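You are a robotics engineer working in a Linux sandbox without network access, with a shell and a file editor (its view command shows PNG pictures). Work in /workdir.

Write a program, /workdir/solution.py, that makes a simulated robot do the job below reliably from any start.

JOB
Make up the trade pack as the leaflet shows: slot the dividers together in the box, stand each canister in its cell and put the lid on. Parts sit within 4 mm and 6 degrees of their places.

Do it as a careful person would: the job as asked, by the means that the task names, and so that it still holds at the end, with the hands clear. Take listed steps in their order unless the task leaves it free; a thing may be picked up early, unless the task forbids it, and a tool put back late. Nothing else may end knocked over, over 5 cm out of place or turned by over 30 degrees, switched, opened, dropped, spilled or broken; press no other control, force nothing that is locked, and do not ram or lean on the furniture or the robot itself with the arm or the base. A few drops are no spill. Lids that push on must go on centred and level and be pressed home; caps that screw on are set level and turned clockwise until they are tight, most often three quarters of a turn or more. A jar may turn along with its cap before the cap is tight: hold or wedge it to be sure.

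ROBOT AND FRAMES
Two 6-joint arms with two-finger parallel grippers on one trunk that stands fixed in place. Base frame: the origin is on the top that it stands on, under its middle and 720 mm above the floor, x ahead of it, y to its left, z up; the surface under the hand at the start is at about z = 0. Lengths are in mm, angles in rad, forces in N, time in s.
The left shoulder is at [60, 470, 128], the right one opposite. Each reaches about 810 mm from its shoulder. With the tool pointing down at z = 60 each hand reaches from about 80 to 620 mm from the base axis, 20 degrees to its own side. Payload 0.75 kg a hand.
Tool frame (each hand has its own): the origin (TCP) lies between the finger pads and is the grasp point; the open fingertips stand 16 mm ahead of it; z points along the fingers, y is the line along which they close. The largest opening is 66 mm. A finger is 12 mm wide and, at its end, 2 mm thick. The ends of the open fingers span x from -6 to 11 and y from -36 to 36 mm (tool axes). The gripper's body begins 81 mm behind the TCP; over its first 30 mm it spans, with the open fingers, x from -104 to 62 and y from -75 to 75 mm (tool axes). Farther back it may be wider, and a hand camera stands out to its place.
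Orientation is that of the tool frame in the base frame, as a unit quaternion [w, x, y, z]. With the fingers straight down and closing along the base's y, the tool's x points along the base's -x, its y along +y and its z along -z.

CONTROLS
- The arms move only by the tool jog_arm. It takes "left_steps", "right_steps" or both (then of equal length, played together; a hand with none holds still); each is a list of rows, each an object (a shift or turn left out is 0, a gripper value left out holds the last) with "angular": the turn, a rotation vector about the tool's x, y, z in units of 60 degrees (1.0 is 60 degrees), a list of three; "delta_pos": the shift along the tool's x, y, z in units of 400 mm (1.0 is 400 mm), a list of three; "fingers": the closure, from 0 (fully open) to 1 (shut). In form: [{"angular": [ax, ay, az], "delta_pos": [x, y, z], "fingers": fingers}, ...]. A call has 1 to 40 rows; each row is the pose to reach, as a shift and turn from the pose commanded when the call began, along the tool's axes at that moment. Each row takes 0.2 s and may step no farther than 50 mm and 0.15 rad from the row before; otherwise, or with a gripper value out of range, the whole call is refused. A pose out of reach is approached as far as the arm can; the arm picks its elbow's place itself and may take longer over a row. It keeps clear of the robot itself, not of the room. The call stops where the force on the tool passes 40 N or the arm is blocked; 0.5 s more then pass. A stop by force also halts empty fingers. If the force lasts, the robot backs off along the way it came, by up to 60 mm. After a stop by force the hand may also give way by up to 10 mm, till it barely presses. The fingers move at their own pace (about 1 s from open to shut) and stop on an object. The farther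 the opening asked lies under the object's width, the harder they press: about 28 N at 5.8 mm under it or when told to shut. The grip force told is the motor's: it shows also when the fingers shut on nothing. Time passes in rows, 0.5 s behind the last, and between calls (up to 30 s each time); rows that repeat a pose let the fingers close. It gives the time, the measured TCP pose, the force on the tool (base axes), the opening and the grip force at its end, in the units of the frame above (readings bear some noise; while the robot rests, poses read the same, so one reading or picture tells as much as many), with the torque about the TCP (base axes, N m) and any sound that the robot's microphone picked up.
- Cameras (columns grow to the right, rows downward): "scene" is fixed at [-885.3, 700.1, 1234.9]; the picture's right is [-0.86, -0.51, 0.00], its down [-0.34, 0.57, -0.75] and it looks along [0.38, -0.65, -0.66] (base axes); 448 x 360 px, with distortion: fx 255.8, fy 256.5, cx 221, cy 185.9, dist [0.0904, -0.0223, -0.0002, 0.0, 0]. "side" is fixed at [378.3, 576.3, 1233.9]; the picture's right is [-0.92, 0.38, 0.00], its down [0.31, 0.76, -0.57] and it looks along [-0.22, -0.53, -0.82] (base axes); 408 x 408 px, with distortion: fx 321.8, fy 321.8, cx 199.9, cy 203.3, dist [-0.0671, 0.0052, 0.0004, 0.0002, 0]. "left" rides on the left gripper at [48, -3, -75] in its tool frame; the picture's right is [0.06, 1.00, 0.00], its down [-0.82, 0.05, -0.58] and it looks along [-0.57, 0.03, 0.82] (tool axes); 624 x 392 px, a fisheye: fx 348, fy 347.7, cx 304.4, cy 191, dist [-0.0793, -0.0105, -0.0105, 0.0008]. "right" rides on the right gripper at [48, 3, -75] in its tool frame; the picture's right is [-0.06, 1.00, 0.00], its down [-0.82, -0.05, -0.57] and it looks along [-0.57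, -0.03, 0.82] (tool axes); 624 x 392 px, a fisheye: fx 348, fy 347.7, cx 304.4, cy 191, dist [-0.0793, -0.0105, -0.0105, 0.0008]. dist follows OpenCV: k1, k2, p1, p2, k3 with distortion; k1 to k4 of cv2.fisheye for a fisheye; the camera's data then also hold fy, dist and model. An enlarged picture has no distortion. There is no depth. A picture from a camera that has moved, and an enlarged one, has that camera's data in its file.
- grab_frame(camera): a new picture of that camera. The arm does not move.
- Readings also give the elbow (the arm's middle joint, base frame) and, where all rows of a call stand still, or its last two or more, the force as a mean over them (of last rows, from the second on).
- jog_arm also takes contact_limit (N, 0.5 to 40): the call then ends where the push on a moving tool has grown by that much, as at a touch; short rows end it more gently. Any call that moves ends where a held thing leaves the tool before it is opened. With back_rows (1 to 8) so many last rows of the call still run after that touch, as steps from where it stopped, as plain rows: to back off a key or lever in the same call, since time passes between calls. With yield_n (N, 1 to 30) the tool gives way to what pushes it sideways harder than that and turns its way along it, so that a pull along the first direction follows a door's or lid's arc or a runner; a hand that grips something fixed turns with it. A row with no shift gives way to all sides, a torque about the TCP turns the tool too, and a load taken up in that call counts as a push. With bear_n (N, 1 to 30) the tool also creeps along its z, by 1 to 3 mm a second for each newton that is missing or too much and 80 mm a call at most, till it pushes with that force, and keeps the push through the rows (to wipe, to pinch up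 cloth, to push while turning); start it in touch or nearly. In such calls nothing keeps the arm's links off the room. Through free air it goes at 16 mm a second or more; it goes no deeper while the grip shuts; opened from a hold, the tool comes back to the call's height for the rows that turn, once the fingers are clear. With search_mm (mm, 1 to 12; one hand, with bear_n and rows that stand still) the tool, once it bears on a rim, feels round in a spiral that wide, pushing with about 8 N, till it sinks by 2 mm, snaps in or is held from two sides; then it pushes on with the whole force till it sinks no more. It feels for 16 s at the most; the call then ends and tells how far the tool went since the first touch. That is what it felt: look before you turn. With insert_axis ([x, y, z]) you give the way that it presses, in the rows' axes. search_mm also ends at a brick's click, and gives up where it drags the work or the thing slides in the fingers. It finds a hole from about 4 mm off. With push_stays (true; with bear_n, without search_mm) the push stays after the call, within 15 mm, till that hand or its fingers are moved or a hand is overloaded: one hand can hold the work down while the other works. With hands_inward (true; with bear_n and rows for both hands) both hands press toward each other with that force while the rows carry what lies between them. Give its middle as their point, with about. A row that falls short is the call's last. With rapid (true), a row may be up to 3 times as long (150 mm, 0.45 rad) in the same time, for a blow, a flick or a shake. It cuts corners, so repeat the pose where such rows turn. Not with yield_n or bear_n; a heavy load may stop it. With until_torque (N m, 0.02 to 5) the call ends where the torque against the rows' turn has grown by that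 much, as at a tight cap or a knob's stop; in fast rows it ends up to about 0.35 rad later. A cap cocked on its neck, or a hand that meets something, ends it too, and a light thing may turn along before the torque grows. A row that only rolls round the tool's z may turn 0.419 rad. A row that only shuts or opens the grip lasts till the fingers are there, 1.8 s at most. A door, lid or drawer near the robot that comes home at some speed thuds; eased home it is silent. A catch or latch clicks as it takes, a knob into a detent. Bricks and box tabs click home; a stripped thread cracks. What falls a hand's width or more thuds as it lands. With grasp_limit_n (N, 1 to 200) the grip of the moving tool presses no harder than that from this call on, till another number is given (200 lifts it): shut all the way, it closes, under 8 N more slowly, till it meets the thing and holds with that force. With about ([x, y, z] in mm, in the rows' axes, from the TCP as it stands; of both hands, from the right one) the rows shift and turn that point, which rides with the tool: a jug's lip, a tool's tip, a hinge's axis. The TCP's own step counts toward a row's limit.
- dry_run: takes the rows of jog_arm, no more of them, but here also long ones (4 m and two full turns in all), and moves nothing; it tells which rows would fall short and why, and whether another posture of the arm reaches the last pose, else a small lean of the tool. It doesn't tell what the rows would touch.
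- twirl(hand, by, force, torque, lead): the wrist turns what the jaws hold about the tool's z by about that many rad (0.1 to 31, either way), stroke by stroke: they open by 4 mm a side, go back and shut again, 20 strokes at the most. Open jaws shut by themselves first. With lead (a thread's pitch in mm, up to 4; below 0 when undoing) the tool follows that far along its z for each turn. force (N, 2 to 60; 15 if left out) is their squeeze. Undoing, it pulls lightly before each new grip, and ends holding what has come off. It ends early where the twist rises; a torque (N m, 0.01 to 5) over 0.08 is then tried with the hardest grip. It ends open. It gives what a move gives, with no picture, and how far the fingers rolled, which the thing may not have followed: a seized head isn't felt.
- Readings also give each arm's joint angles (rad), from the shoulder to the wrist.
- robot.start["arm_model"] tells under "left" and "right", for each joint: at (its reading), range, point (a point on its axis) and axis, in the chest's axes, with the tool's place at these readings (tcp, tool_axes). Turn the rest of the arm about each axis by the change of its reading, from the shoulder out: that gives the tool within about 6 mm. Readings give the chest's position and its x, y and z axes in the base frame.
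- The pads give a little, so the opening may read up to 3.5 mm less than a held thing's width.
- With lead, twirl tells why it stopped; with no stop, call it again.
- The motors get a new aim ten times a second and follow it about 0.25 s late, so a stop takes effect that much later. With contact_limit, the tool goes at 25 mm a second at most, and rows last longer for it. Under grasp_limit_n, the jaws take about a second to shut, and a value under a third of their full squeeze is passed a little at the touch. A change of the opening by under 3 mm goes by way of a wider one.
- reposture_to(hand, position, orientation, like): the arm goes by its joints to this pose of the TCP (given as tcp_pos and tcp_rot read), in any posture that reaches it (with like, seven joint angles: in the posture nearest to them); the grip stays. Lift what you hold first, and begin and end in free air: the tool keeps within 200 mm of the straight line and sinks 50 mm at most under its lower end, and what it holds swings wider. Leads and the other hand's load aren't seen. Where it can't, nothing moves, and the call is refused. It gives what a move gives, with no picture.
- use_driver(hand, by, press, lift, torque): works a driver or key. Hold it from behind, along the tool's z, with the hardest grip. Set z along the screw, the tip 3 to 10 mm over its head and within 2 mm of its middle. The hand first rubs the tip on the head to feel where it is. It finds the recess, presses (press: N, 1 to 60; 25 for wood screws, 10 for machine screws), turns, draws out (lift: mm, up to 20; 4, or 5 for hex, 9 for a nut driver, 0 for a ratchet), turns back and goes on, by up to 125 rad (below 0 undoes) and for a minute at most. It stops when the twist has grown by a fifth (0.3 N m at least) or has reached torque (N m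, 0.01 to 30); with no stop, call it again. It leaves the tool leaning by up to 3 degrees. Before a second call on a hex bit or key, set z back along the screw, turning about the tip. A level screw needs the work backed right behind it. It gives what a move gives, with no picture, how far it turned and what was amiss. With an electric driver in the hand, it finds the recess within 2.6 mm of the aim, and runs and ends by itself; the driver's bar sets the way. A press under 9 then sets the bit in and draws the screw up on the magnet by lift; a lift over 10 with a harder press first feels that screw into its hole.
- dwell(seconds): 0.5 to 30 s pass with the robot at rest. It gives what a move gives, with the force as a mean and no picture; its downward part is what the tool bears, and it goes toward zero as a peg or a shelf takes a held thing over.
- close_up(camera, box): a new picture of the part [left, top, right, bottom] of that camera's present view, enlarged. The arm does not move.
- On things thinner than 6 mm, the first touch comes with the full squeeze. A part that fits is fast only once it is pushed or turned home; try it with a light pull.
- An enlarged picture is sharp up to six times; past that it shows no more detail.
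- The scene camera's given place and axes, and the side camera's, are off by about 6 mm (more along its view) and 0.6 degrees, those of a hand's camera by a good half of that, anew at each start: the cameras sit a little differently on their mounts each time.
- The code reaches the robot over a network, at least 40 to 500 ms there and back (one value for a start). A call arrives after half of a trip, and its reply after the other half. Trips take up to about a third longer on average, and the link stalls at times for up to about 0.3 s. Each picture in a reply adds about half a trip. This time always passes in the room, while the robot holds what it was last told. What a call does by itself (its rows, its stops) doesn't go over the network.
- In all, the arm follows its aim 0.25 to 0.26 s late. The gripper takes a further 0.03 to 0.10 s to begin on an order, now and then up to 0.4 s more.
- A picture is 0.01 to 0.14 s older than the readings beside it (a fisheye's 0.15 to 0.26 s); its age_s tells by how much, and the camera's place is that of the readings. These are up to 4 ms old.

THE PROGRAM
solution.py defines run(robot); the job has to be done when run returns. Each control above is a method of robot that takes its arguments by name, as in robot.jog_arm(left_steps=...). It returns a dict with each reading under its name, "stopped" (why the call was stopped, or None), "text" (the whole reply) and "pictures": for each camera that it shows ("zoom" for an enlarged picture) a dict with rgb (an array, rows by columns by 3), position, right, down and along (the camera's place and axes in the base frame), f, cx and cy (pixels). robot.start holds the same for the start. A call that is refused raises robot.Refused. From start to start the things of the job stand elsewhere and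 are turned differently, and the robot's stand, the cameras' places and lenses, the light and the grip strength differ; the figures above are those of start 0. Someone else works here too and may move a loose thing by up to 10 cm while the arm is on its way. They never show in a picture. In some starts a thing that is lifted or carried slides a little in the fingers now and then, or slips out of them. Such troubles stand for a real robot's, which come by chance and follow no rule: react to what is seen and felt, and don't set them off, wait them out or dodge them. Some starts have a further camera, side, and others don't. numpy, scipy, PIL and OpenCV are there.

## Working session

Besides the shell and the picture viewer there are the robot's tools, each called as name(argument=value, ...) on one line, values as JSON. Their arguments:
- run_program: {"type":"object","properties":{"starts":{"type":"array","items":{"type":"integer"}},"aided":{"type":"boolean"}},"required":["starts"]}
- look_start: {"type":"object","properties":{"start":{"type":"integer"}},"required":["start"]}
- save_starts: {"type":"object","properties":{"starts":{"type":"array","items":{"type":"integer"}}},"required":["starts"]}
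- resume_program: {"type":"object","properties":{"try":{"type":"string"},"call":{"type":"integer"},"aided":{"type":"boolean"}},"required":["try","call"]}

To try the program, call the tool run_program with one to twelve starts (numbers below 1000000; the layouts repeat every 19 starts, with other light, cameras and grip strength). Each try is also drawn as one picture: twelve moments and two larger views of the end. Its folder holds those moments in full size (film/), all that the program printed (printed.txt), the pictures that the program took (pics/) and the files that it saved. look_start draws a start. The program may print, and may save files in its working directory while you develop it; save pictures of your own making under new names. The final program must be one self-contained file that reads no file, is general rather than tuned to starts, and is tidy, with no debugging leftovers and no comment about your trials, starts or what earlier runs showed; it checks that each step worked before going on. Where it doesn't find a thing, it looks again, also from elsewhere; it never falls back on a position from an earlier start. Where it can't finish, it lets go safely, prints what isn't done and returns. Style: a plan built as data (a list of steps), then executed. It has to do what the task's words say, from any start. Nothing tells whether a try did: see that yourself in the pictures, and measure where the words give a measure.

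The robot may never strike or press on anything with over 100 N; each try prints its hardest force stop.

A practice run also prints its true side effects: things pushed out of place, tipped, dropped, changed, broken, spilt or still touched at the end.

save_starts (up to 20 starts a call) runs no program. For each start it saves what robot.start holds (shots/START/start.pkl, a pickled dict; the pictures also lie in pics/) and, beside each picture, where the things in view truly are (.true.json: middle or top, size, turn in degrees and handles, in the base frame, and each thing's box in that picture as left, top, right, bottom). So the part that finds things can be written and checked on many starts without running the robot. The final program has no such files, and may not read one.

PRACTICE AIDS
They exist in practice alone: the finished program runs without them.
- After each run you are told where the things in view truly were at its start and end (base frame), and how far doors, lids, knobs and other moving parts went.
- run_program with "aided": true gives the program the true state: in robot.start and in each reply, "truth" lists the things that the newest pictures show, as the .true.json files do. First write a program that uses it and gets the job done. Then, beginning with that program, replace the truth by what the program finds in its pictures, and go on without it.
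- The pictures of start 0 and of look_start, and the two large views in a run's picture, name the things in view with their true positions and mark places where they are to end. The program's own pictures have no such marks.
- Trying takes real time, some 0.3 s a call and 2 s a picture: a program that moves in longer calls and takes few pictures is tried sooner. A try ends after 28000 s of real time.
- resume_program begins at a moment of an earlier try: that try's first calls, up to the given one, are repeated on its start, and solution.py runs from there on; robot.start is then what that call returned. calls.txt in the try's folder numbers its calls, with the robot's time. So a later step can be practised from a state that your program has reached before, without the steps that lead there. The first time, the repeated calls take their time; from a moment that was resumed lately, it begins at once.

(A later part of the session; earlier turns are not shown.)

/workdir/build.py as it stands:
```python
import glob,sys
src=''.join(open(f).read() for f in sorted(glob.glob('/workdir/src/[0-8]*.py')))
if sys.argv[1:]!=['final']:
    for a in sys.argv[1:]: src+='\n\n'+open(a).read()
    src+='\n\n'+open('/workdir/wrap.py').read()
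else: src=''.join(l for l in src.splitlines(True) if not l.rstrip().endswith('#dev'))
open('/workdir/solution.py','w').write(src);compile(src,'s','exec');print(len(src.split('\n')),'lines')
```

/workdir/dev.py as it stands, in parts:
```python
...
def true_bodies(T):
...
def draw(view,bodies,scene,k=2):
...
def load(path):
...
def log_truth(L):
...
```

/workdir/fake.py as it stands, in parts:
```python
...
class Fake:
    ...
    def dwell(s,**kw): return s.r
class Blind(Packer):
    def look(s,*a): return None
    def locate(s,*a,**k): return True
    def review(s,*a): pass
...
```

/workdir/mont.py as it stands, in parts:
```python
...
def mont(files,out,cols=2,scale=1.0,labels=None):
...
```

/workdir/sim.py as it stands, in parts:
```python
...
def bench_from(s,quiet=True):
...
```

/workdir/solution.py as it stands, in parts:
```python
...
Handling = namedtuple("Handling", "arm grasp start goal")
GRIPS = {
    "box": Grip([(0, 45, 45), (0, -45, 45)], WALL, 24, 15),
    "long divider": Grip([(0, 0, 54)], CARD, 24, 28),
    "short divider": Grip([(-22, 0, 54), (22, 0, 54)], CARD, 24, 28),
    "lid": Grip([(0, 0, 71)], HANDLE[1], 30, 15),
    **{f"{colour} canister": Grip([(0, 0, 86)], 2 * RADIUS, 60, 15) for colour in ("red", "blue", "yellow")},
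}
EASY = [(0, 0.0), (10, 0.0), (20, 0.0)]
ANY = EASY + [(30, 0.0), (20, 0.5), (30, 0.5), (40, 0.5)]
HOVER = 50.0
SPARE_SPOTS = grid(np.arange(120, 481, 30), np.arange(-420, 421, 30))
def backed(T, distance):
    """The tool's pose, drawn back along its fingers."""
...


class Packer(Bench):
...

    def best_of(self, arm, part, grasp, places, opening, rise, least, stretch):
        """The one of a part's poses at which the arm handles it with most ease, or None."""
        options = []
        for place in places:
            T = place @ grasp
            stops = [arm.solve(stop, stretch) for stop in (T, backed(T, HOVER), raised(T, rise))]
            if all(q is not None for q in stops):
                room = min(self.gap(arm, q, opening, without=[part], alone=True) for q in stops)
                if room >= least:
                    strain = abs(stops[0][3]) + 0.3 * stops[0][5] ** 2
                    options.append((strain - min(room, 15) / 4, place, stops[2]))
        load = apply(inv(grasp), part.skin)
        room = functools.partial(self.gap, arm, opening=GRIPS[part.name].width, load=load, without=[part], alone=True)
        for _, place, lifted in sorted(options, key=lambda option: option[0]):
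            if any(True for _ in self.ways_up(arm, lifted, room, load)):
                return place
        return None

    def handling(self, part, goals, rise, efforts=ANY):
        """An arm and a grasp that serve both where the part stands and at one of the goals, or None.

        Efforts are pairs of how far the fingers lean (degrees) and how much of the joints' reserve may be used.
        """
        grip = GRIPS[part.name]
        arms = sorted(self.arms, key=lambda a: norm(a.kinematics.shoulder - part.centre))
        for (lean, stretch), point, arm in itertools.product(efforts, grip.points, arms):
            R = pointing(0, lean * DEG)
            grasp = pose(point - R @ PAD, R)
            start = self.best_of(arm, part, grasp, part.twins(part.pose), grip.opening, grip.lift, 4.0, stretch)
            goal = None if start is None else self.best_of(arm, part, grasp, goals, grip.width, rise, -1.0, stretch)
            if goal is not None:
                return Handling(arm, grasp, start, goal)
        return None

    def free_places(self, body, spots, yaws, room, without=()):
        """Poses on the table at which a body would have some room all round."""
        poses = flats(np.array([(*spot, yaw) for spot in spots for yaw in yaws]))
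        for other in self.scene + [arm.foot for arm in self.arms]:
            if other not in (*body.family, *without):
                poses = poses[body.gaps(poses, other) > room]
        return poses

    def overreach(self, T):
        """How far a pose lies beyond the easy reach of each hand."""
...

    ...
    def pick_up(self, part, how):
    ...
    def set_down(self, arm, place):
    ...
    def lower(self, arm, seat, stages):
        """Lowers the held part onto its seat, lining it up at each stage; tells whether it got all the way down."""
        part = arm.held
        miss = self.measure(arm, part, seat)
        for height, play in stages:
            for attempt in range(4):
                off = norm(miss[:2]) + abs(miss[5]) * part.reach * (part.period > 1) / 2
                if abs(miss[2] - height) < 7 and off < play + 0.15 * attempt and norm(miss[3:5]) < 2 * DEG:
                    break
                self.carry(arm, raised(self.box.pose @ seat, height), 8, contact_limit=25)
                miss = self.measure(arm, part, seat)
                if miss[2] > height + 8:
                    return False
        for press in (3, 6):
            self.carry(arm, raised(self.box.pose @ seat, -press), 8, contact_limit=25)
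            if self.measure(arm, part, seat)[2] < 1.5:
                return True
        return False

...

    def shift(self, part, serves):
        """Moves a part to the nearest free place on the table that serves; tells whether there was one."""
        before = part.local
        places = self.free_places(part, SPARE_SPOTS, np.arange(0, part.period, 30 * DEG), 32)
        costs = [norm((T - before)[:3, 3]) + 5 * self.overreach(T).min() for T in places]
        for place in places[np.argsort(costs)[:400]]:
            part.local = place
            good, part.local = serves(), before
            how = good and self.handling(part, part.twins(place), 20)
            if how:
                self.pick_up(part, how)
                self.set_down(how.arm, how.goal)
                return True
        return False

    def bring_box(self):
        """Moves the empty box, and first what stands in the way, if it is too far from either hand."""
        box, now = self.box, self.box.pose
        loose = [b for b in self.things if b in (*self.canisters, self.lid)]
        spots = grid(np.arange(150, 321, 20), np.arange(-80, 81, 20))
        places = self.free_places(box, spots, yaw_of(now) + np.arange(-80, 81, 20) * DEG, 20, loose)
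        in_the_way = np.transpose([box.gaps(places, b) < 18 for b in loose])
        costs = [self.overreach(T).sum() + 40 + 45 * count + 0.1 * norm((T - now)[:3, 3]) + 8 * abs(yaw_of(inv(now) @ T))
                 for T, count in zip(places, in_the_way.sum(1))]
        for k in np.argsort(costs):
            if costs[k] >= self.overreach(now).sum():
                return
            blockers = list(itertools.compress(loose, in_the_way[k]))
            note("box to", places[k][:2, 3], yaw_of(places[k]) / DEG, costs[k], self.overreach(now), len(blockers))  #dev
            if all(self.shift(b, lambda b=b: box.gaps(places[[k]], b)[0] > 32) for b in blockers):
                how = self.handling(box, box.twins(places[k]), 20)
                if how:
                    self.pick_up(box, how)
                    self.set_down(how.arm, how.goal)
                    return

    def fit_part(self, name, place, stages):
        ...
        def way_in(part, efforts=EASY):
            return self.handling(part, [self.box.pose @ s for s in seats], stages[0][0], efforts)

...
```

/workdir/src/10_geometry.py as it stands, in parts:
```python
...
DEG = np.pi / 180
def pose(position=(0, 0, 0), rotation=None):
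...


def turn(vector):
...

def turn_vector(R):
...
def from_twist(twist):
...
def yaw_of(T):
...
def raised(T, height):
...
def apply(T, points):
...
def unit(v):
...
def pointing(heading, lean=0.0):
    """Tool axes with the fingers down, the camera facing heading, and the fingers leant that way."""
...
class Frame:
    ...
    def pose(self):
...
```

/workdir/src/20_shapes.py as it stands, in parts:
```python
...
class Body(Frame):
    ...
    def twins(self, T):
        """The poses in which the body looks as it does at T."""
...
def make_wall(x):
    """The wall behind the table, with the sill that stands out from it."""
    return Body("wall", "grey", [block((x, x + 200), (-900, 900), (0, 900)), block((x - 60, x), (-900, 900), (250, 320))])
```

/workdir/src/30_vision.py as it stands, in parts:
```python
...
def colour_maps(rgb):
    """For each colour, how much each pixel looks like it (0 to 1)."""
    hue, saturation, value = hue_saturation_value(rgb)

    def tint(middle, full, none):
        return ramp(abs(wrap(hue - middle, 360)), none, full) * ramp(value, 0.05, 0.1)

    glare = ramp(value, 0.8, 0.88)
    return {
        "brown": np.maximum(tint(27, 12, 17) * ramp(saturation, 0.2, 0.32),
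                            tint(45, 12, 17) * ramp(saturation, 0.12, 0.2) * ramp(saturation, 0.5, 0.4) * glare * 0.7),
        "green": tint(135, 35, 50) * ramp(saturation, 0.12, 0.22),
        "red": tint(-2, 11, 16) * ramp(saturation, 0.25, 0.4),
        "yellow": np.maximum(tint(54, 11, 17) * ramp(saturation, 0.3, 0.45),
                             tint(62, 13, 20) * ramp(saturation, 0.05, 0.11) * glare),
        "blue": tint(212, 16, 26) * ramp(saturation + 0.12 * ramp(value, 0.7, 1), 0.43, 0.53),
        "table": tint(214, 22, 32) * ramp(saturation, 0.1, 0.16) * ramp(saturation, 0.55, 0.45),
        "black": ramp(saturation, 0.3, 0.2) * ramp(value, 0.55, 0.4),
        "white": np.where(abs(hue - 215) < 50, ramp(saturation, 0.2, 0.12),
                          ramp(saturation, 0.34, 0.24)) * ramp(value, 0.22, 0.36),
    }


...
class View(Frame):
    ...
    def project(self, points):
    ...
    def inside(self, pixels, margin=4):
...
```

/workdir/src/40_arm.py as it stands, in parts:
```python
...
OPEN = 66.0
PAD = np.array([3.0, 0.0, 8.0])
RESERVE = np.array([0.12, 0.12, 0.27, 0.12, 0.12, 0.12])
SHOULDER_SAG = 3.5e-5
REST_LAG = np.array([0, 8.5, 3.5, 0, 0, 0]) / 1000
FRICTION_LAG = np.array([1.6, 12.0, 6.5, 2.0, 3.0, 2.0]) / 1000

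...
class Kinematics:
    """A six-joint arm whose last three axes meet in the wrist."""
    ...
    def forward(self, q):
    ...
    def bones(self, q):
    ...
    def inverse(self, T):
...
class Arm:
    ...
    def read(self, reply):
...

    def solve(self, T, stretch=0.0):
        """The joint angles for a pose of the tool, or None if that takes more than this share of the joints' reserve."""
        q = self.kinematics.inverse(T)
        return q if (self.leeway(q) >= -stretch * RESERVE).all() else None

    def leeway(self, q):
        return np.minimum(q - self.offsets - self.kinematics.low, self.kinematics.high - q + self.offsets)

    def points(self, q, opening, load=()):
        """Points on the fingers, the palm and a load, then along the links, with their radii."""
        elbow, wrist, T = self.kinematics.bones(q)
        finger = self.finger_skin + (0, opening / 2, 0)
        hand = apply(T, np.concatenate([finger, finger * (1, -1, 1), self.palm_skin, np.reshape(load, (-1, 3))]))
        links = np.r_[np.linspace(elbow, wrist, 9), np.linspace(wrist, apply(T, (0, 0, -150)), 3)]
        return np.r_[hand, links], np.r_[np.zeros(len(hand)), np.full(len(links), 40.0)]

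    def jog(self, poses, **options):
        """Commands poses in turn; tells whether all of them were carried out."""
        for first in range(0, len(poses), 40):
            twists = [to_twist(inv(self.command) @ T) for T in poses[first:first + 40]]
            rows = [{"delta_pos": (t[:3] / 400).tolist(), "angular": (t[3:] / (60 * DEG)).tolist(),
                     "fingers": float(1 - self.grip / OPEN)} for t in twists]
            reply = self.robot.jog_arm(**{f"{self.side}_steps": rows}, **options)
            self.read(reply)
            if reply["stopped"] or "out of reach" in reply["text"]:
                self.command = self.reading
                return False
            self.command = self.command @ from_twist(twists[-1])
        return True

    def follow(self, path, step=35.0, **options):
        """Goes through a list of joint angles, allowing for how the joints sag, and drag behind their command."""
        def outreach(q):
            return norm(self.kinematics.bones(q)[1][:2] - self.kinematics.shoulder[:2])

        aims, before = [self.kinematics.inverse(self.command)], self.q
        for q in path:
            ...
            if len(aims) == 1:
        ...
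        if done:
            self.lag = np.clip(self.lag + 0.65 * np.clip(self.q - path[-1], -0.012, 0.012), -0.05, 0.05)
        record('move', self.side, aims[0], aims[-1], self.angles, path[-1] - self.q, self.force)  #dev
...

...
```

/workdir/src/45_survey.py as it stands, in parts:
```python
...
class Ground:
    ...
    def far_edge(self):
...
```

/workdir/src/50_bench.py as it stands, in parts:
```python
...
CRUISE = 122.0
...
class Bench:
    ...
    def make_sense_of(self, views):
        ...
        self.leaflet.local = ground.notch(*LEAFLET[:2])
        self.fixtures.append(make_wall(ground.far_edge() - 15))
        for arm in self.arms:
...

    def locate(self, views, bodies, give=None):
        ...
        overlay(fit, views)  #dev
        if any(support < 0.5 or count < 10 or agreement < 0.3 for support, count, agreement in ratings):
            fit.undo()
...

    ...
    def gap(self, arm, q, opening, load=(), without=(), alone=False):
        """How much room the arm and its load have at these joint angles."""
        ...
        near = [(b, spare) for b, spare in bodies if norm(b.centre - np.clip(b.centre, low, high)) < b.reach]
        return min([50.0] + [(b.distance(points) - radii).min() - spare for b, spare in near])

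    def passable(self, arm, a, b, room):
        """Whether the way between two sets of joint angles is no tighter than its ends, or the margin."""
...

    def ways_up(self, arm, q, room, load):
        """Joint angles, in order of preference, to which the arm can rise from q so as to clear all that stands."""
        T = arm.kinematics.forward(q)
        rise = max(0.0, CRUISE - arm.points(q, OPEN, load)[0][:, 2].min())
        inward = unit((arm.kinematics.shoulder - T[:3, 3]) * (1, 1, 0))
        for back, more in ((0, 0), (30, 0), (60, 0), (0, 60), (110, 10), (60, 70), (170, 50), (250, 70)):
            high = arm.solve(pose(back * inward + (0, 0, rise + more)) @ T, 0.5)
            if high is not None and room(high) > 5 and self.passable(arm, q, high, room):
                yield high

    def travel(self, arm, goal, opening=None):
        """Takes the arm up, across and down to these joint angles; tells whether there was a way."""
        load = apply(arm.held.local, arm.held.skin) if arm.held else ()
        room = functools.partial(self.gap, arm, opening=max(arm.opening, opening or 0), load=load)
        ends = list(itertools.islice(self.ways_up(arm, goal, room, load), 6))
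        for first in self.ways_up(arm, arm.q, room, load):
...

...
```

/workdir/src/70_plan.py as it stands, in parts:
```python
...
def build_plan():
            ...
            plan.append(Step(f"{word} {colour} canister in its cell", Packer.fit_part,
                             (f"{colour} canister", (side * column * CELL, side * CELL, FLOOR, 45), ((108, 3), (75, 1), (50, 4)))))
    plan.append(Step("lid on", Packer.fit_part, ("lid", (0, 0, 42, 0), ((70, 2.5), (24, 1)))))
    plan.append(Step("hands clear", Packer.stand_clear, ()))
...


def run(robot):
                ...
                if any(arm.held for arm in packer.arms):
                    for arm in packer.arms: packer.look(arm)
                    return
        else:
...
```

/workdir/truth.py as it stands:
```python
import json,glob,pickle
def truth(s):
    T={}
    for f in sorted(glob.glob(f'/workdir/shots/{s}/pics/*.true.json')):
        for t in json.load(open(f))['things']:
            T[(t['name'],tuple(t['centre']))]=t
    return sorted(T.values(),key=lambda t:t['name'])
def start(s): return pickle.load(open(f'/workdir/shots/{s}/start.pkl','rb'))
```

View /workdir/v/a.png

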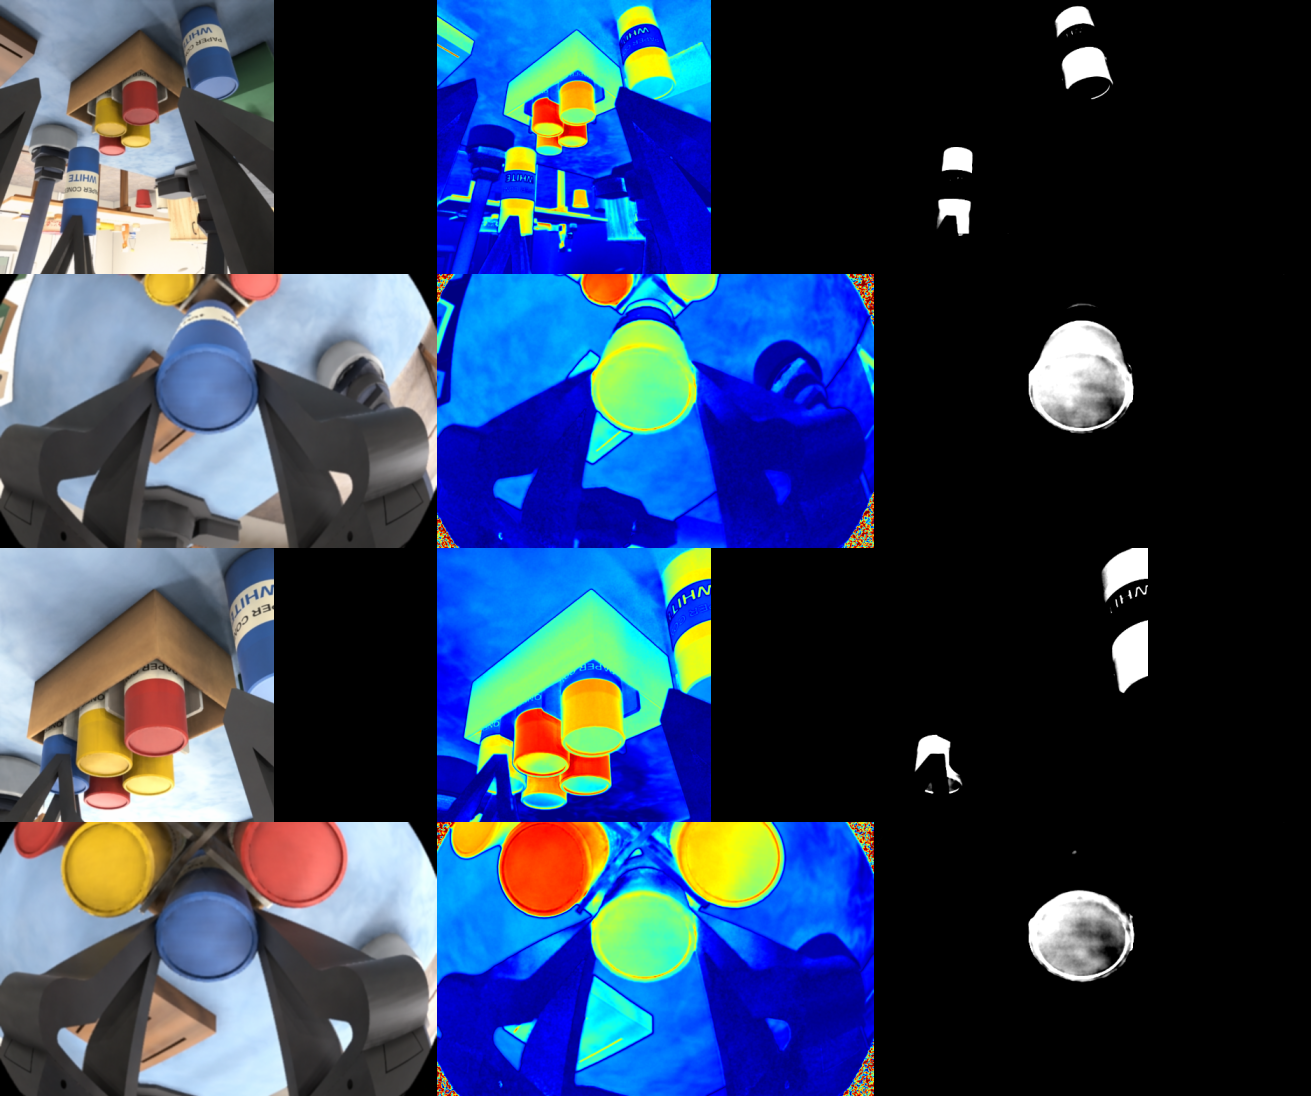

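```bash
cd /workdir && cat > an9.py <<'E'
import pickle,glob,numpy as np,sys
np.set_printoptions(precision=1,suppress=True,linewidth=200)
for f in sorted(glob.glob(f'runs/{sys.argv[1]}*/data.pkl')):
    D=pickle.load(open(f,'rb'))
    for side in ('left','right'):
        M=[d for d in D if d[1]=='move' and d[2]==side]
        if len(M)<25: continue
        A=np.array([d[5] for d in M]);C=np.array([d[4] for d in M]);E=np.array([d[6] for d in M]);lag=(A-C)*1e3
        want=(A+E)[1:]-A[:-1];got=np.diff(A,axis=0);small=abs(want).max(1)<.3;small[:9]=False
        out=[];sd=[];over=[]
        for j in range(6):
            s=np.sign(want[:,j]);rev=small[1:]&small[:-1]&(s[1:]!=s[:-1])&(abs(want[1:,j])>.002)&(abs(want[:-1,j])>.002)
            dl=np.diff(lag[1:,j])[rev]*-s[1:][rev]/2;out.append(dl.mean() if rev.any() else np.nan);sd.append(dl.std() if rev.any() else np.nan)
            over.append(-(E[2:,j][rev]*s[1:][rev]).mean()*1e3 if rev.any() else np.nan)
        print(f[5:16],side[0],len(M),'half-band',np.array(out),'sd',np.array(sd),'overshoot',np.array(over),'rms',np.sqrt((E[1:][small]**2).mean(0))*1e3)
E
python3 an9.py 011
```

```text
011_start0/ l 77 half-band [ 2.7 13.6 10.7  nan  5.3  1.1] sd [0.1 1.7 3.2 nan 2.3 2.2] overshoot [-2.  -3.1 -6.1  nan -3.6  0.9] rms [1.6 4.6 7.7 2.7 5.2 3.5]
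011_start0/ r 84 half-band [ 2.4 13.3  6.1  1.8  3.4  3.3] sd [1.6 3.9 3.8 1.5 3.8 2.7] overshoot [-3.3 -3.4  0.5 -1.2 -0.3 -3.4] rms [2.4 5.2 5.7 2.8 5.3 4.1]
011_start11 l 81 half-band [ 1.6 12.2  9.5  1.3  5.9  2.9] sd [1.  4.  2.7 1.4 2.7 1.8] overshoot [-0.2 -1.7 -4.9  1.1 -4.8 -2.6] rms [2.  5.4 5.  2.3 5.1 3.8]
011_start11 r 56 half-band [ 1.6 10.6  9.8  1.6  5.4  1.3] sd [1.6 3.2 2.  1.3 2.2 4.7] overshoot [-0.4  1.  -4.4  0.1 -3.1  0.5] rms [2.1 6.9 5.7 2.  5.4 4.3]
011_start12 l 40 half-band [ 1.  13.4  8.2  1.4  4.5  0.2] sd [0.  2.9 1.3 1.4 1.5 0. ] overshoot [ 0.5 -3.6 -1.8 -0.5 -1.6  1.5] rms [2.  4.5 5.5 3.4 4.6 3.8]
011_start13 l 71 half-band [ 1.1 13.6  7.2  1.1  4.   1.2] sd [0.1 3.2 4.5 1.9 3.3 1.4] overshoot [ 0.6 -1.8 -2.2  0.2 -2.4  0.6] rms [2.3 4.7 6.4 2.8 5.5 3.4]
011_start13 r 65 half-band [ 1.3 12.6  7.1  1.4  4.1  1.5] sd [1.4 4.9 5.3 0.3 4.2 1.8] overshoot [ 0.5 -1.4  0.1  1.  -1.   0.1] rms [1.8 7.6 8.1 2.3 6.6 3.6]
011_start15 l 38 half-band [1.6 9.7 8.1 3.7 3.7 2.5] sd [0.  4.  2.4 0.6 2.1 1.8] overshoot [-2.6  2.2 -2.5 -3.8 -1.5 -2.4] rms [2.8 4.4 4.3 3.1 4.2 4.1]
```

```bash
cd /workdir && cat > an10.py <<'E'
from dev import *
np.set_printoptions(precision=1)
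S=[]
for f in sorted(glob.glob(f'runs/{sys.argv[1]}*/log.pkl')):
    L=pickle.load(open(f,'rb'));D=pickle.load(open(f.replace('log','data'),'rb'))
    for side in ('left','right'):
        K=Kinematics(L[0][2],side);M={d[0]:d for d in D if d[1]=='move' and d[2]==side};seq=[]
        for i,d in M.items():
            rows=L[i][1][side+'_steps'];T=[from_twist(np.r_[np.array(r['delta_pos'])*400,np.array(r['angular'])*60*DEG]) for r in rows]
            C0=K.forward(d[4])@inv(T[-1]);Q=np.array([K.inverse(C0)]+[K.inverse(C0@t) for t in T]);e,w,tl=K.bones(d[5]);u=unit((w-K.shoulder)*(1,1,0))
            seq.append(dict(i=i,Q=Q,a=d[5],err=d[6],g=np.array([1,(e-K.shoulder)@u/100,(w-e)@u/100,tl[:3,2]@u,tl[:3,0]@u]),cl='contact_limit' in L[i][1],F=d[7],K=K,f=f))
        S.append(seq)
pickle.dump(S,open('an10.pkl','wb'))
E
OMP_NUM_THREADS=1 python3 an10.py 011; cat > an11.py <<'E'
from dev import *
np.set_printoptions(precision=2)
S=[s for s in pickle.load(open('an10.pkl','rb')) if len(s)>25]
F=np.array([1.6,12.6,8.3,1.6,4.5,1.8])/1e3
for seq in S:
    x=seq[0]['Q'][0].copy()
    for m in seq:
        x0=x.copy()
        for q in m['Q']: x=np.clip(x,q-F,q+F)
        m['s']=(q-x)/F;m['d']=x-x0;m['lag']=(m['a']-q)*1e3
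for j in range(6):
    R=[];X=[];Y=[];G=[]
    for k,seq in enumerate(S):
        for m in seq: X.append(np.r_[m['s'][j],m['s'][j]*min(abs(m['d'][j]),.1)/.1,m['g'][1:],np.eye(len(S))[k]]);Y.append(m['lag'][j]);G.append(abs(m['d']).max()<.3)
    X,Y,G=map(np.array,(X,Y,G));c=np.linalg.lstsq(X,Y,rcond=None)[0];r=Y-X@c
    print(j,'F',c[:2],'g',c[2:6],'const',c[6:].mean().round(1),c[6:].std().round(1),'res',r.std().round(1),r[G].std().round(1),'ar',[np.corrcoef(r[k:],r[:-k])[0,1].round(2) for k in (1,2,3)])
seq=S[-2]
for m in seq[-14:]: print(m['i'],'d',(m['d'][[1,2,4]]*1e3).round(),'s',m['s'][[1,2,4]].round(1),'lag',m['lag'][[1,2,4]].round(1),'err',(m['err'][[1,2,4]]*1e3).round(1))
E
OMP_NUM_THREADS=1 python3 an11.py
```

```text
0 F [-2.12  0.81] g [ 0.99 -3.64  0.52 -0.93] const 8.8 0.7 res 3.1 2.1 ar [np.float64(0.2), np.float64(0.06), np.float64(0.09)]
1 F [-13.81   5.16] g [ 5.27 -6.63  7.52  0.85] const 24.2 1.4 res 5.0 4.6 ar [np.float64(0.2), np.float64(-0.01), np.float64(-0.07)]
2 F [-7.6  -0.27] g [-1.31  5.32  2.5  -2.26] const -10.1 1.1 res 5.5 5.2 ar [np.float64(0.15), np.float64(-0.02), np.float64(-0.08)]
3 F [-1.97 -0.22] g [-1.16 -0.77 -1.44  0.74] const 3.2 1.2 res 3.2 3.2 ar [np.float64(0.33), np.float64(0.26), np.float64(0.03)]
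4 F [-3.53 -0.08] g [ 1.01 -2.53  3.74  0.75] const 6.5 0.9 res 4.5 4.4 ar [np.float64(0.1), np.float64(-0.01), np.float64(-0.08)]
5 F [-2.26 -1.52] g [ 1.09 -3.61  3.11 -0.94] const 8.3 1.4 res 4.1 3.6 ar [np.float64(0.17), np.float64(0.03), np.float64(0.01)]
272 d [ -5.  88. -91.] s [-1.  1. -1.] lag [26.2 -5.7  9.8] err [-5.5  4.4 -7.9]
275 d [  33.  121. -159.] s [ 1.  1. -1.] lag [-5.5 -4.7 11.9] err [ 5.8  0.6 -4.9]
279 d [ -36. -110.  144.] s [-1. -1.  1.] lag [28.6 12.9 -1.2] err [-8.1 -4.4  5.3]
282 d [-233.  346.  -97.] s [-1.  1. -1.] lag [19.   2.2  4.6] err [ 4.3 -3.8  1.9]
284 d [ 18.  48. -67.] s [ 1.  1. -1.] lag [ 1.3 -1.9  5.7] err [-4.8  2.7 -0.4]
286 d [ 32.  52. -81.] s [ 1.  1. -1.] lag [ 2.  -6.   9.7] err [-2.4  5.1 -4.1]
289 d [-17. -24.  41.] s [-1. -1.  1.] lag [27.   8.1  5.1] err [-1.9  0.7 -2.8]
291 d [  452. -1066.   602.] s [-1.  1. -1.] lag [26.6 -4.6  2.9] err [ 4.  -0.2  7.3]
295 d [ -39.  186. -137.] s [-1.  1. -1.] lag [31.8  1.5  0. ] err [-3.8 -6.2  5.4]
298 d [-7.  4. -3.] s [-1.  1. -1.] lag [35.8 -3.8 10.6] err [-5.4  3.1 -8.6]
301 d [ 0. -2.  0.] s [-1.  -1.  -0.9] lag [34.1  2.2  6.9] err [-0.2  8.1  0.6]
304 d [-6. 13. -8.] s [-1.  1. -1.] lag [31.7  4.9 -1.2] err [  2.3 -12.8   8.4]
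307 d [ -7.  90. -83.] s [-1.  1. -1.] lag [33.2 -6.3  4.9] err [-0.8  6.2 -3.2]
310 d [  24.  135. -150.] s [ 1.  1. -1.] lag [-4.9  9.4 -1.9] err [ 13.9 -13.5   5.7]
```

```bash
cd /workdir && cat >> an11.py <<'E'
print()
def sim(F,w,gain,gbig,G,show=False):
    out=[]
    for seq in S:
        x=seq[0]['Q'][0].copy();b=None
        for n,m in enumerate(seq):
            x0=x.copy()
            for q in m['Q']: x=np.clip(x,q-F/1e3,q+F/1e3)
            s=(q-x)/F*1e3;d=x-x0
            pred=-F*s*(1-w*np.minimum(abs(d),.1)/.1)+G@m['g'][1:3]
            if b is None: b=m['lag']-pred
            r=m['lag']-pred-b;big=abs(d).max()>.3;b=b+(gbig if big else gain)*np.clip(r,-12,12)
            if n>8 and not big:
                T=m['K'].forward(m['a']);T2=m['K'].forward(m['a']-r/1e3);u=unit((T[:3,3]-m['K'].shoulder)*(1,1,0));B=np.array([u,np.cross((0,0,1),u),(0,0,1)])
                out.append(np.r_[B@(apply(T,(0,0,50))-apply(T2,(0,0,50))),B@turn_vector(T[:3,:3]@T2[:3,:3].T)*1e3,abs(d).max(),m['cl']])
    out=np.array(out)
    if show:
        print(np.corrcoef(out[:,:6].T));[print(lo,hi,cl,(k:=(out[:,6]>lo)&(out[:,6]<hi)&(out[:,7]==cl)).sum(),np.sqrt((out[k,:6]**2).mean(0))) for lo,hi in ((0,.02),(.02,.08),(.08,.3)) for cl in (0,1)]
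    return np.sqrt((out[:,:6]**2).mean(0))
G0=np.zeros((6,2));G0[1]=3.5;F0=np.array([1.6,12,6.5,2,3,2]);F1=np.array([1.8,13.5,7.8,2,3.6,2.4]);w=np.array([0,.3,0,0,0,0])
print('now',sim(F0,0,.65,.65,G0))
for g,gb in ((.65,.65),(.45,.65),(.3,.6),(.2,.5),(.3,.3)): print(g,gb,sim(F1,0,g,gb,G0),sim(F1,w,g,gb,G0))
sim(F1,w,.3,.6,G0,True)
E
OMP_NUM_THREADS=1 python3 an11.py | tail -19
```

```text
now [0.88 0.78 2.44 2.5  5.46 2.96]
0.65 0.65 [0.91 0.76 2.15 2.5  5.73 2.97] [0.89 0.76 2.24 2.47 5.32 2.97]
0.45 0.65 [0.89 0.78 2.1  2.47 5.64 2.92] [0.87 0.78 2.16 2.45 5.21 2.92]
0.3 0.6 [0.88 0.81 2.07 2.53 5.58 2.91] [0.86 0.81 2.11 2.51 5.17 2.91]
0.2 0.5 [0.86 0.82 2.02 2.65 5.46 2.87] [0.84 0.82 2.06 2.63 5.09 2.87]
0.3 0.3 [0.83 0.77 1.91 2.79 5.14 2.79] [0.81 0.77 1.98 2.78 4.8  2.79]
[[ 1.   -0.06  0.35 -0.07 -0.46 -0.04]
 [-0.06  1.   -0.05  0.33  0.02  0.13]
 [ 0.35 -0.05  1.   -0.07 -0.74 -0.07]
 [-0.07  0.33 -0.07  1.    0.02  0.02]
 [-0.46  0.02 -0.74  0.02  1.    0.1 ]
 [-0.04  0.13 -0.07  0.02  0.1   1.  ]]
0 0.02 0 16 [0.99 0.94 1.58 1.55 6.26 2.87]
0 0.02 1 29 [0.82 0.96 2.32 2.88 5.52 3.03]
0.02 0.08 0 70 [0.95 0.86 1.78 2.44 5.37 3.15]
0.02 0.08 1 58 [0.84 0.71 2.15 2.64 4.28 2.52]
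0.08 0.3 0 88 [0.89 0.8  2.02 2.62 5.16 2.91]
0.08 0.3 1 55 [0.68 0.73 2.57 2.26 5.22 2.89]
```

```bash
cd /workdir && python3 - <<'E'
import re
def sub(f,a,b):
    s=open(f).read();assert s.count(a)==1,(f,a,s.count(a));open(f,'w').write(s.replace(a,b))
def between(f,a,b,new):
    s=open(f).read();i=s.index(a);j=s.index(b,i);open(f,'w').write(s[:i]+new+s[j:])
open('ed.py','w').write('''def sub(f,a,b):
    s=open(f).read();assert s.count(a)==1,(f,a,s.count(a));open(f,'w').write(s.replace(a,b))
def between(f,a,b,new):
    s=open(f).read();i=s.index(a);j=s.index(b,i) if b else len(s);open(f,'w').write(s[:i]+new+s[j:])
G,SH,V,A,SU,B,P,PL=['/workdir/src/'+n+'.py' for n in '10_geometry 20_shapes 30_vision 40_arm 45_survey 50_bench 60_packer 70_plan'.split()]
''')
from ed import *
sub(V,'0.43, 0.53)','0.37, 0.52)')
sub(A,'RESERVE = np.array([0.12, 0.12, 0.27, 0.12, 0.12, 0.12])\n','')
sub(A,'[1.6, 12.0, 6.5, 2.0, 3.0, 2.0]','[1.8, 12.8, 7.8, 2.0, 3.6, 2.4]')
sub(A,'0.65 * np.clip(self.q - path[-1], -0.012, 0.012)','0.4 * np.clip(self.q - path[-1], -0.015, 0.015)')
between(A,'    def solve(','    def points(','''    def solve(self, T, stretch=0.0):
        """The joint angles for a pose of the tool, or None.

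        With stretch (0 to 1) the joints may come nearer to their limits, and the tool may tip to reach farther.
        """
        low, high = self.kinematics.low + self.offsets, self.kinematics.high + self.offsets
        axis = unit(np.cross(T[:3, 3] - self.kinematics.shoulder, (0, 0, 1)))
        for tip in np.arange(0, 20 * stretch + 0.1, 1.0) * DEG:
            q = self.kinematics.inverse(pose(T[:3, 3], turn(axis * tip) @ T[:3, :3]))
            if q[2] >= low[2]:
                break
        return q if np.minimum(q - low, high - q).min() >= -0.08 * stretch else None

''')
sub(B,'make_wall(ground.far_edge() - 15)','make_wall(ground.far_edge() - 5)')
sub(SH,'(x - 60, x)','(x - 55, x)')
sub(B,'support < 0.5 or count < 10 or agreement < 0.3 for','support + 0.25 * agreement < 0.58 or count < 10 for')
between(B,'    def ways_up(','    def travel(','''    def ways_up(self, arm, q, room, load):
        """Joint angles, in order of preference, to which the arm can rise from q so as to clear all that stands."""
        T = arm.kinematics.forward(q)
        rise = max(0.0, CRUISE - arm.points(q, OPEN, load)[0][:, 2].min())
        inward = unit((arm.kinematics.shoulder - T[:3, 3]) * (1, 1, 0))
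        for back, more in ((0, 0), (30, 0), (60, 0), (0, 60), (110, 10), (60, 70), (170, 50), (250, 70)):
            for veer in np.array([0, 40, -40, 80, -80] if back else [0]) * DEG:
                high = arm.solve(pose(back * turn((0, 0, veer)) @ inward + (0, 0, rise + more)) @ T, 0.5)
                if high is not None and room(high) > 8 and self.passable(arm, q, high, room):
                    yield high
                    break

''')
sub(B,'list(itertools.islice(self.ways_up(arm, goal, room, load), 6))','list(self.ways_up(arm, goal, room, load))')
sub(B,'''        return min([50.0] + [(b.distance''','''        above_table = (points[:, 2] - radii)[2 * len(arm.finger_skin):][:len(arm.palm_skin)].min()
        return min([50.0, above_table] + [(b.distance''')
between(P,'EASY = ','HOVER','''EASY = [(0, 0.0), (10, 0.0), (20, 0.0)]
ANY = EASY + [(30, 0.0), (0, 0.6), (15, 0.6), (30, 0.6), (40, 0.3), (50, 0.3), (60, 0.3), (0, 1.0), (25, 1.0)]
''')
between(P,'    def best_of(','    def free_places(','''    def best_of(self, arm, part, grasp, places, opening, rise, least, stretch):
        """The one of a part's poses at which the arm handles it with most ease, or None."""
        options = []
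        for place in places:
            T = place @ grasp
            stops = [arm.solve(T, stretch / 3), arm.solve(backed(T, HOVER), stretch), arm.solve(raised(T, rise), stretch)]
            if all(q is not None for q in stops):
                room = min(self.gap(arm, q, opening, without=[part], alone=True) for q in stops)
                if room >= least:
                    strain = abs(stops[0][3]) + 0.3 * stops[0][5] ** 2
                    options.append((strain - min(room, 15) / 4, place, stops))
        for _, place, (_, hovering, lifted) in sorted(options, key=lambda option: option[0]):
            if self.can_rise(arm, hovering, ()) and self.can_rise(arm, lifted, apply(inv(grasp), part.skin), part):
                return place
        return None

    def can_rise(self, arm, q, load, *without):
        room = functools.partial(self.gap, arm, opening=OPEN, load=load, without=without, alone=True)
        return any(True for _ in self.ways_up(arm, q, room, load))

    def holds(self, part, efforts=ANY):
        """The ways to take hold of a part where it is, the easiest first.

        Efforts are pairs of how far the fingers lean (degrees) and how far the arm may stretch.
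        """
        grip = GRIPS[part.name]
        arms = sorted(self.arms, key=lambda a: norm(a.kinematics.shoulder - part.centre))
        for (lean, stretch), point, arm in itertools.product(efforts, grip.points, arms):
            R = pointing(0, lean * DEG)
            grasp = pose(point - R @ PAD, R)
            start = self.best_of(arm, part, grasp, part.twins(part.pose), grip.opening, grip.lift, 4.0, stretch)
            if start is not None:
                yield Handling(arm, grasp, start, None)

    def handling(self, part, holds, goals, rise, stretch=0.0):
        """The first of the holds that also serves at one of the goals, or None."""
        for hold in holds:
            goal = self.best_of(hold.arm, part, hold.grasp, goals, GRIPS[part.name].width, rise, -1.0, stretch)
            if goal is not None:
                return hold._replace(goal=goal)
        return None

''')
between(P,'    def shift(','    def bring_box(','''    def shift(self, part, serves):
        """Moves a part to the nearest free place on the table that serves; tells whether there was one."""
        before, holds = part.local, list(itertools.islice(self.holds(part), 3))
        places = self.free_places(part, SPARE_SPOTS, np.arange(0, part.period, 30 * DEG), 32)
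        costs = [norm((T - before)[:3, 3]) + 5 * self.overreach(T).min() for T in places]
        for place in places[np.argsort(costs)[:300]]:
            how = self.handling(part, holds, part.twins(place), 20)
            part.local = place
            good, part.local = how and serves(), before
            if good:
                self.pick_up(part, how)
                self.set_down(how.arm, how.goal)
                return True
        return False

''')
sub(P,'self.handling(box, box.twins(places[k]), 20)','self.handling(box, self.holds(box), box.twins(places[k]), 20)')
sub(P,'self.handling(part, [self.box.pose @ s for s in seats], stages[0][0], efforts)','self.handling(part, self.holds(part, efforts), [self.box.pose @ s for s in seats], stages[0][0], efforts[-1][1] / 2)')
sub(P,'np.arange(150, 321, 20)','np.arange(170, 321, 20)')
sub(PL,'(75, 1), (50, 4)','(75, 1.3), (50, 4)')
sub(PL,'(0, 0, 42, 0)','(0, 0, 42.7, 0)')
sub(PL,"                    for arm in packer.arms: packer.look(arm)\n","                    robot.dwell(seconds=2)\n                    for arm in packer.arms: packer.look(arm)\n")
sub('fake.py',"    def locate(s,*a,**k): return True","""    def locate(s,v,bodies,*a,**k):
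        for b in bodies:
            if b is not s.box and s.box in bodies: b.local=b.local@pose((0,0,max(0,(42.7 if b is s.lid else 4)-b.pose[2,3])))
        return True""")
E
export OMP_NUM_THREADS=1 OPENBLAS_NUM_THREADS=1; (python3 fake.py 0 1 2 3 4 5 6 7 8 9 > v/f1.txt 2>&1 & python3 fake.py 10 11 12 13 14 15 16 17 18 > v/f2.txt 2>&1; wait); cat v/f1.txt v/f2.txt
```

```text
0 ok 24s rows 1447 box [170.  20.] -87 boL loL shL shL yeR yeR reR reR10 blR10 blR10 liL
1 ok 29s rows 1570 box [170.  40.] 51 boR loL shL shL yeL yeR reL reR blR blR10 liR30 liR
2 FAIL second blue canister in its cell: no hand can take it to its place 20s rows 1134 box [170. -20.] 101 boR loL shL shL yeR yeR reR reR blR
3 ok 17s rows 1284 box [212. -27.] 94 loL shL shL yeR yeR reR reR blR blR liR
4 ok 17s rows 1272 box [282.  26.] -107 loL shL shL yeL yeR10 reR reR20 blL blR liR10
5 ok 19s rows 1355 box [218.  18.] -77 loL shL shL yeR yeR reL reR10 blR10 blR liR
6 ok 25s rows 1434 box [210.  -0.] -79 boL loL shL shL yeR yeL reR reR blR10 blR liR
7 ok 30s rows 1417 box [173.  36.] 89 loL shL shL yeR yeR reL reR blR blR60 blR20 liR
8 ok 24s rows 1550 box [251.   0.] -18 blR boL loL shL shL yeR yeR reR reR blR blR liR
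9 ok 19s rows 1506 box [230.   0.] -22 boL loL shL shL yeR yeR reR reR blL blL20 liR
10 ok 20s rows 1349 box [292. -18.] 27 loL shL shL yeL yeR reR10 reR blR blR liR
11 ok 17s rows 1448 box [250.   0.] -9 boL loL shL shL yeR yeR reL reR blL blR liR
12 ok 16s rows 1307 box [264.  18.] 164 loL shL shL yeR yeR10 reR reR10 blR blR10 liR
13 ok 22s rows 1502 box [250.  -0.] -8 blL boL loL shL shL yeL yeR reR10 reR blR blR liR
14 ok 20s rows 1592 box [169. -60.] 134 boR loL shL shL yeR yeR reR reR blR blR liR30 liR
15 ok 17s rows 1433 box [170.  19.] 21 boL loL shL shL yeR yeR reL reR blR blL liR
16 ok 20s rows 1509 box [210.   0.] 31 boL loL shL shL yeR yeR reR10 reL10 blR blR liR
17 ok 24s rows 1423 box [230.   0.] -60 boL loL shL shL yeR yeR reR reR blL blR liR
18 ok 21s rows 1305 box [278.  -9.] 19 loL shL shL yeL yeL10 reR10 reR blR blR liR
```

```bash
cd /workdir && python3 build.py && cat > t14.py <<'E'
from sim import *
P,L,V,t=bench_from(97);TB=true_bodies(log_truth(L))
print(P.leaflet.pose[:2,3],yaw_of(P.leaflet.pose)/DEG,[(t.centre,yaw_of(t.pose)/DEG) for t in TB if t.name=='leaflet'],[b.centre for b in P.things if b.name=='blue canister'],P.fixtures[2].solids[0].corners[:,0].min())
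mont([draw(v,[P.leaflet]+P.things,P.scene,1) for v in V if v.inside(v.project(np.array([518,-277,50.])),-50)],'v/a.png',2,1.3)
E
OMP_NUM_THREADS=1 python3 t14.py
```

```text
1563 lines
[536.  -8.] -89.99999999999999 [(array([545. ,  -8. , 132.5]), np.float64(-90.0))] [array([ 170.89, -245.68,   47.  ]), array([ 514.56, -274.53,   47.  ])] 630.0
```

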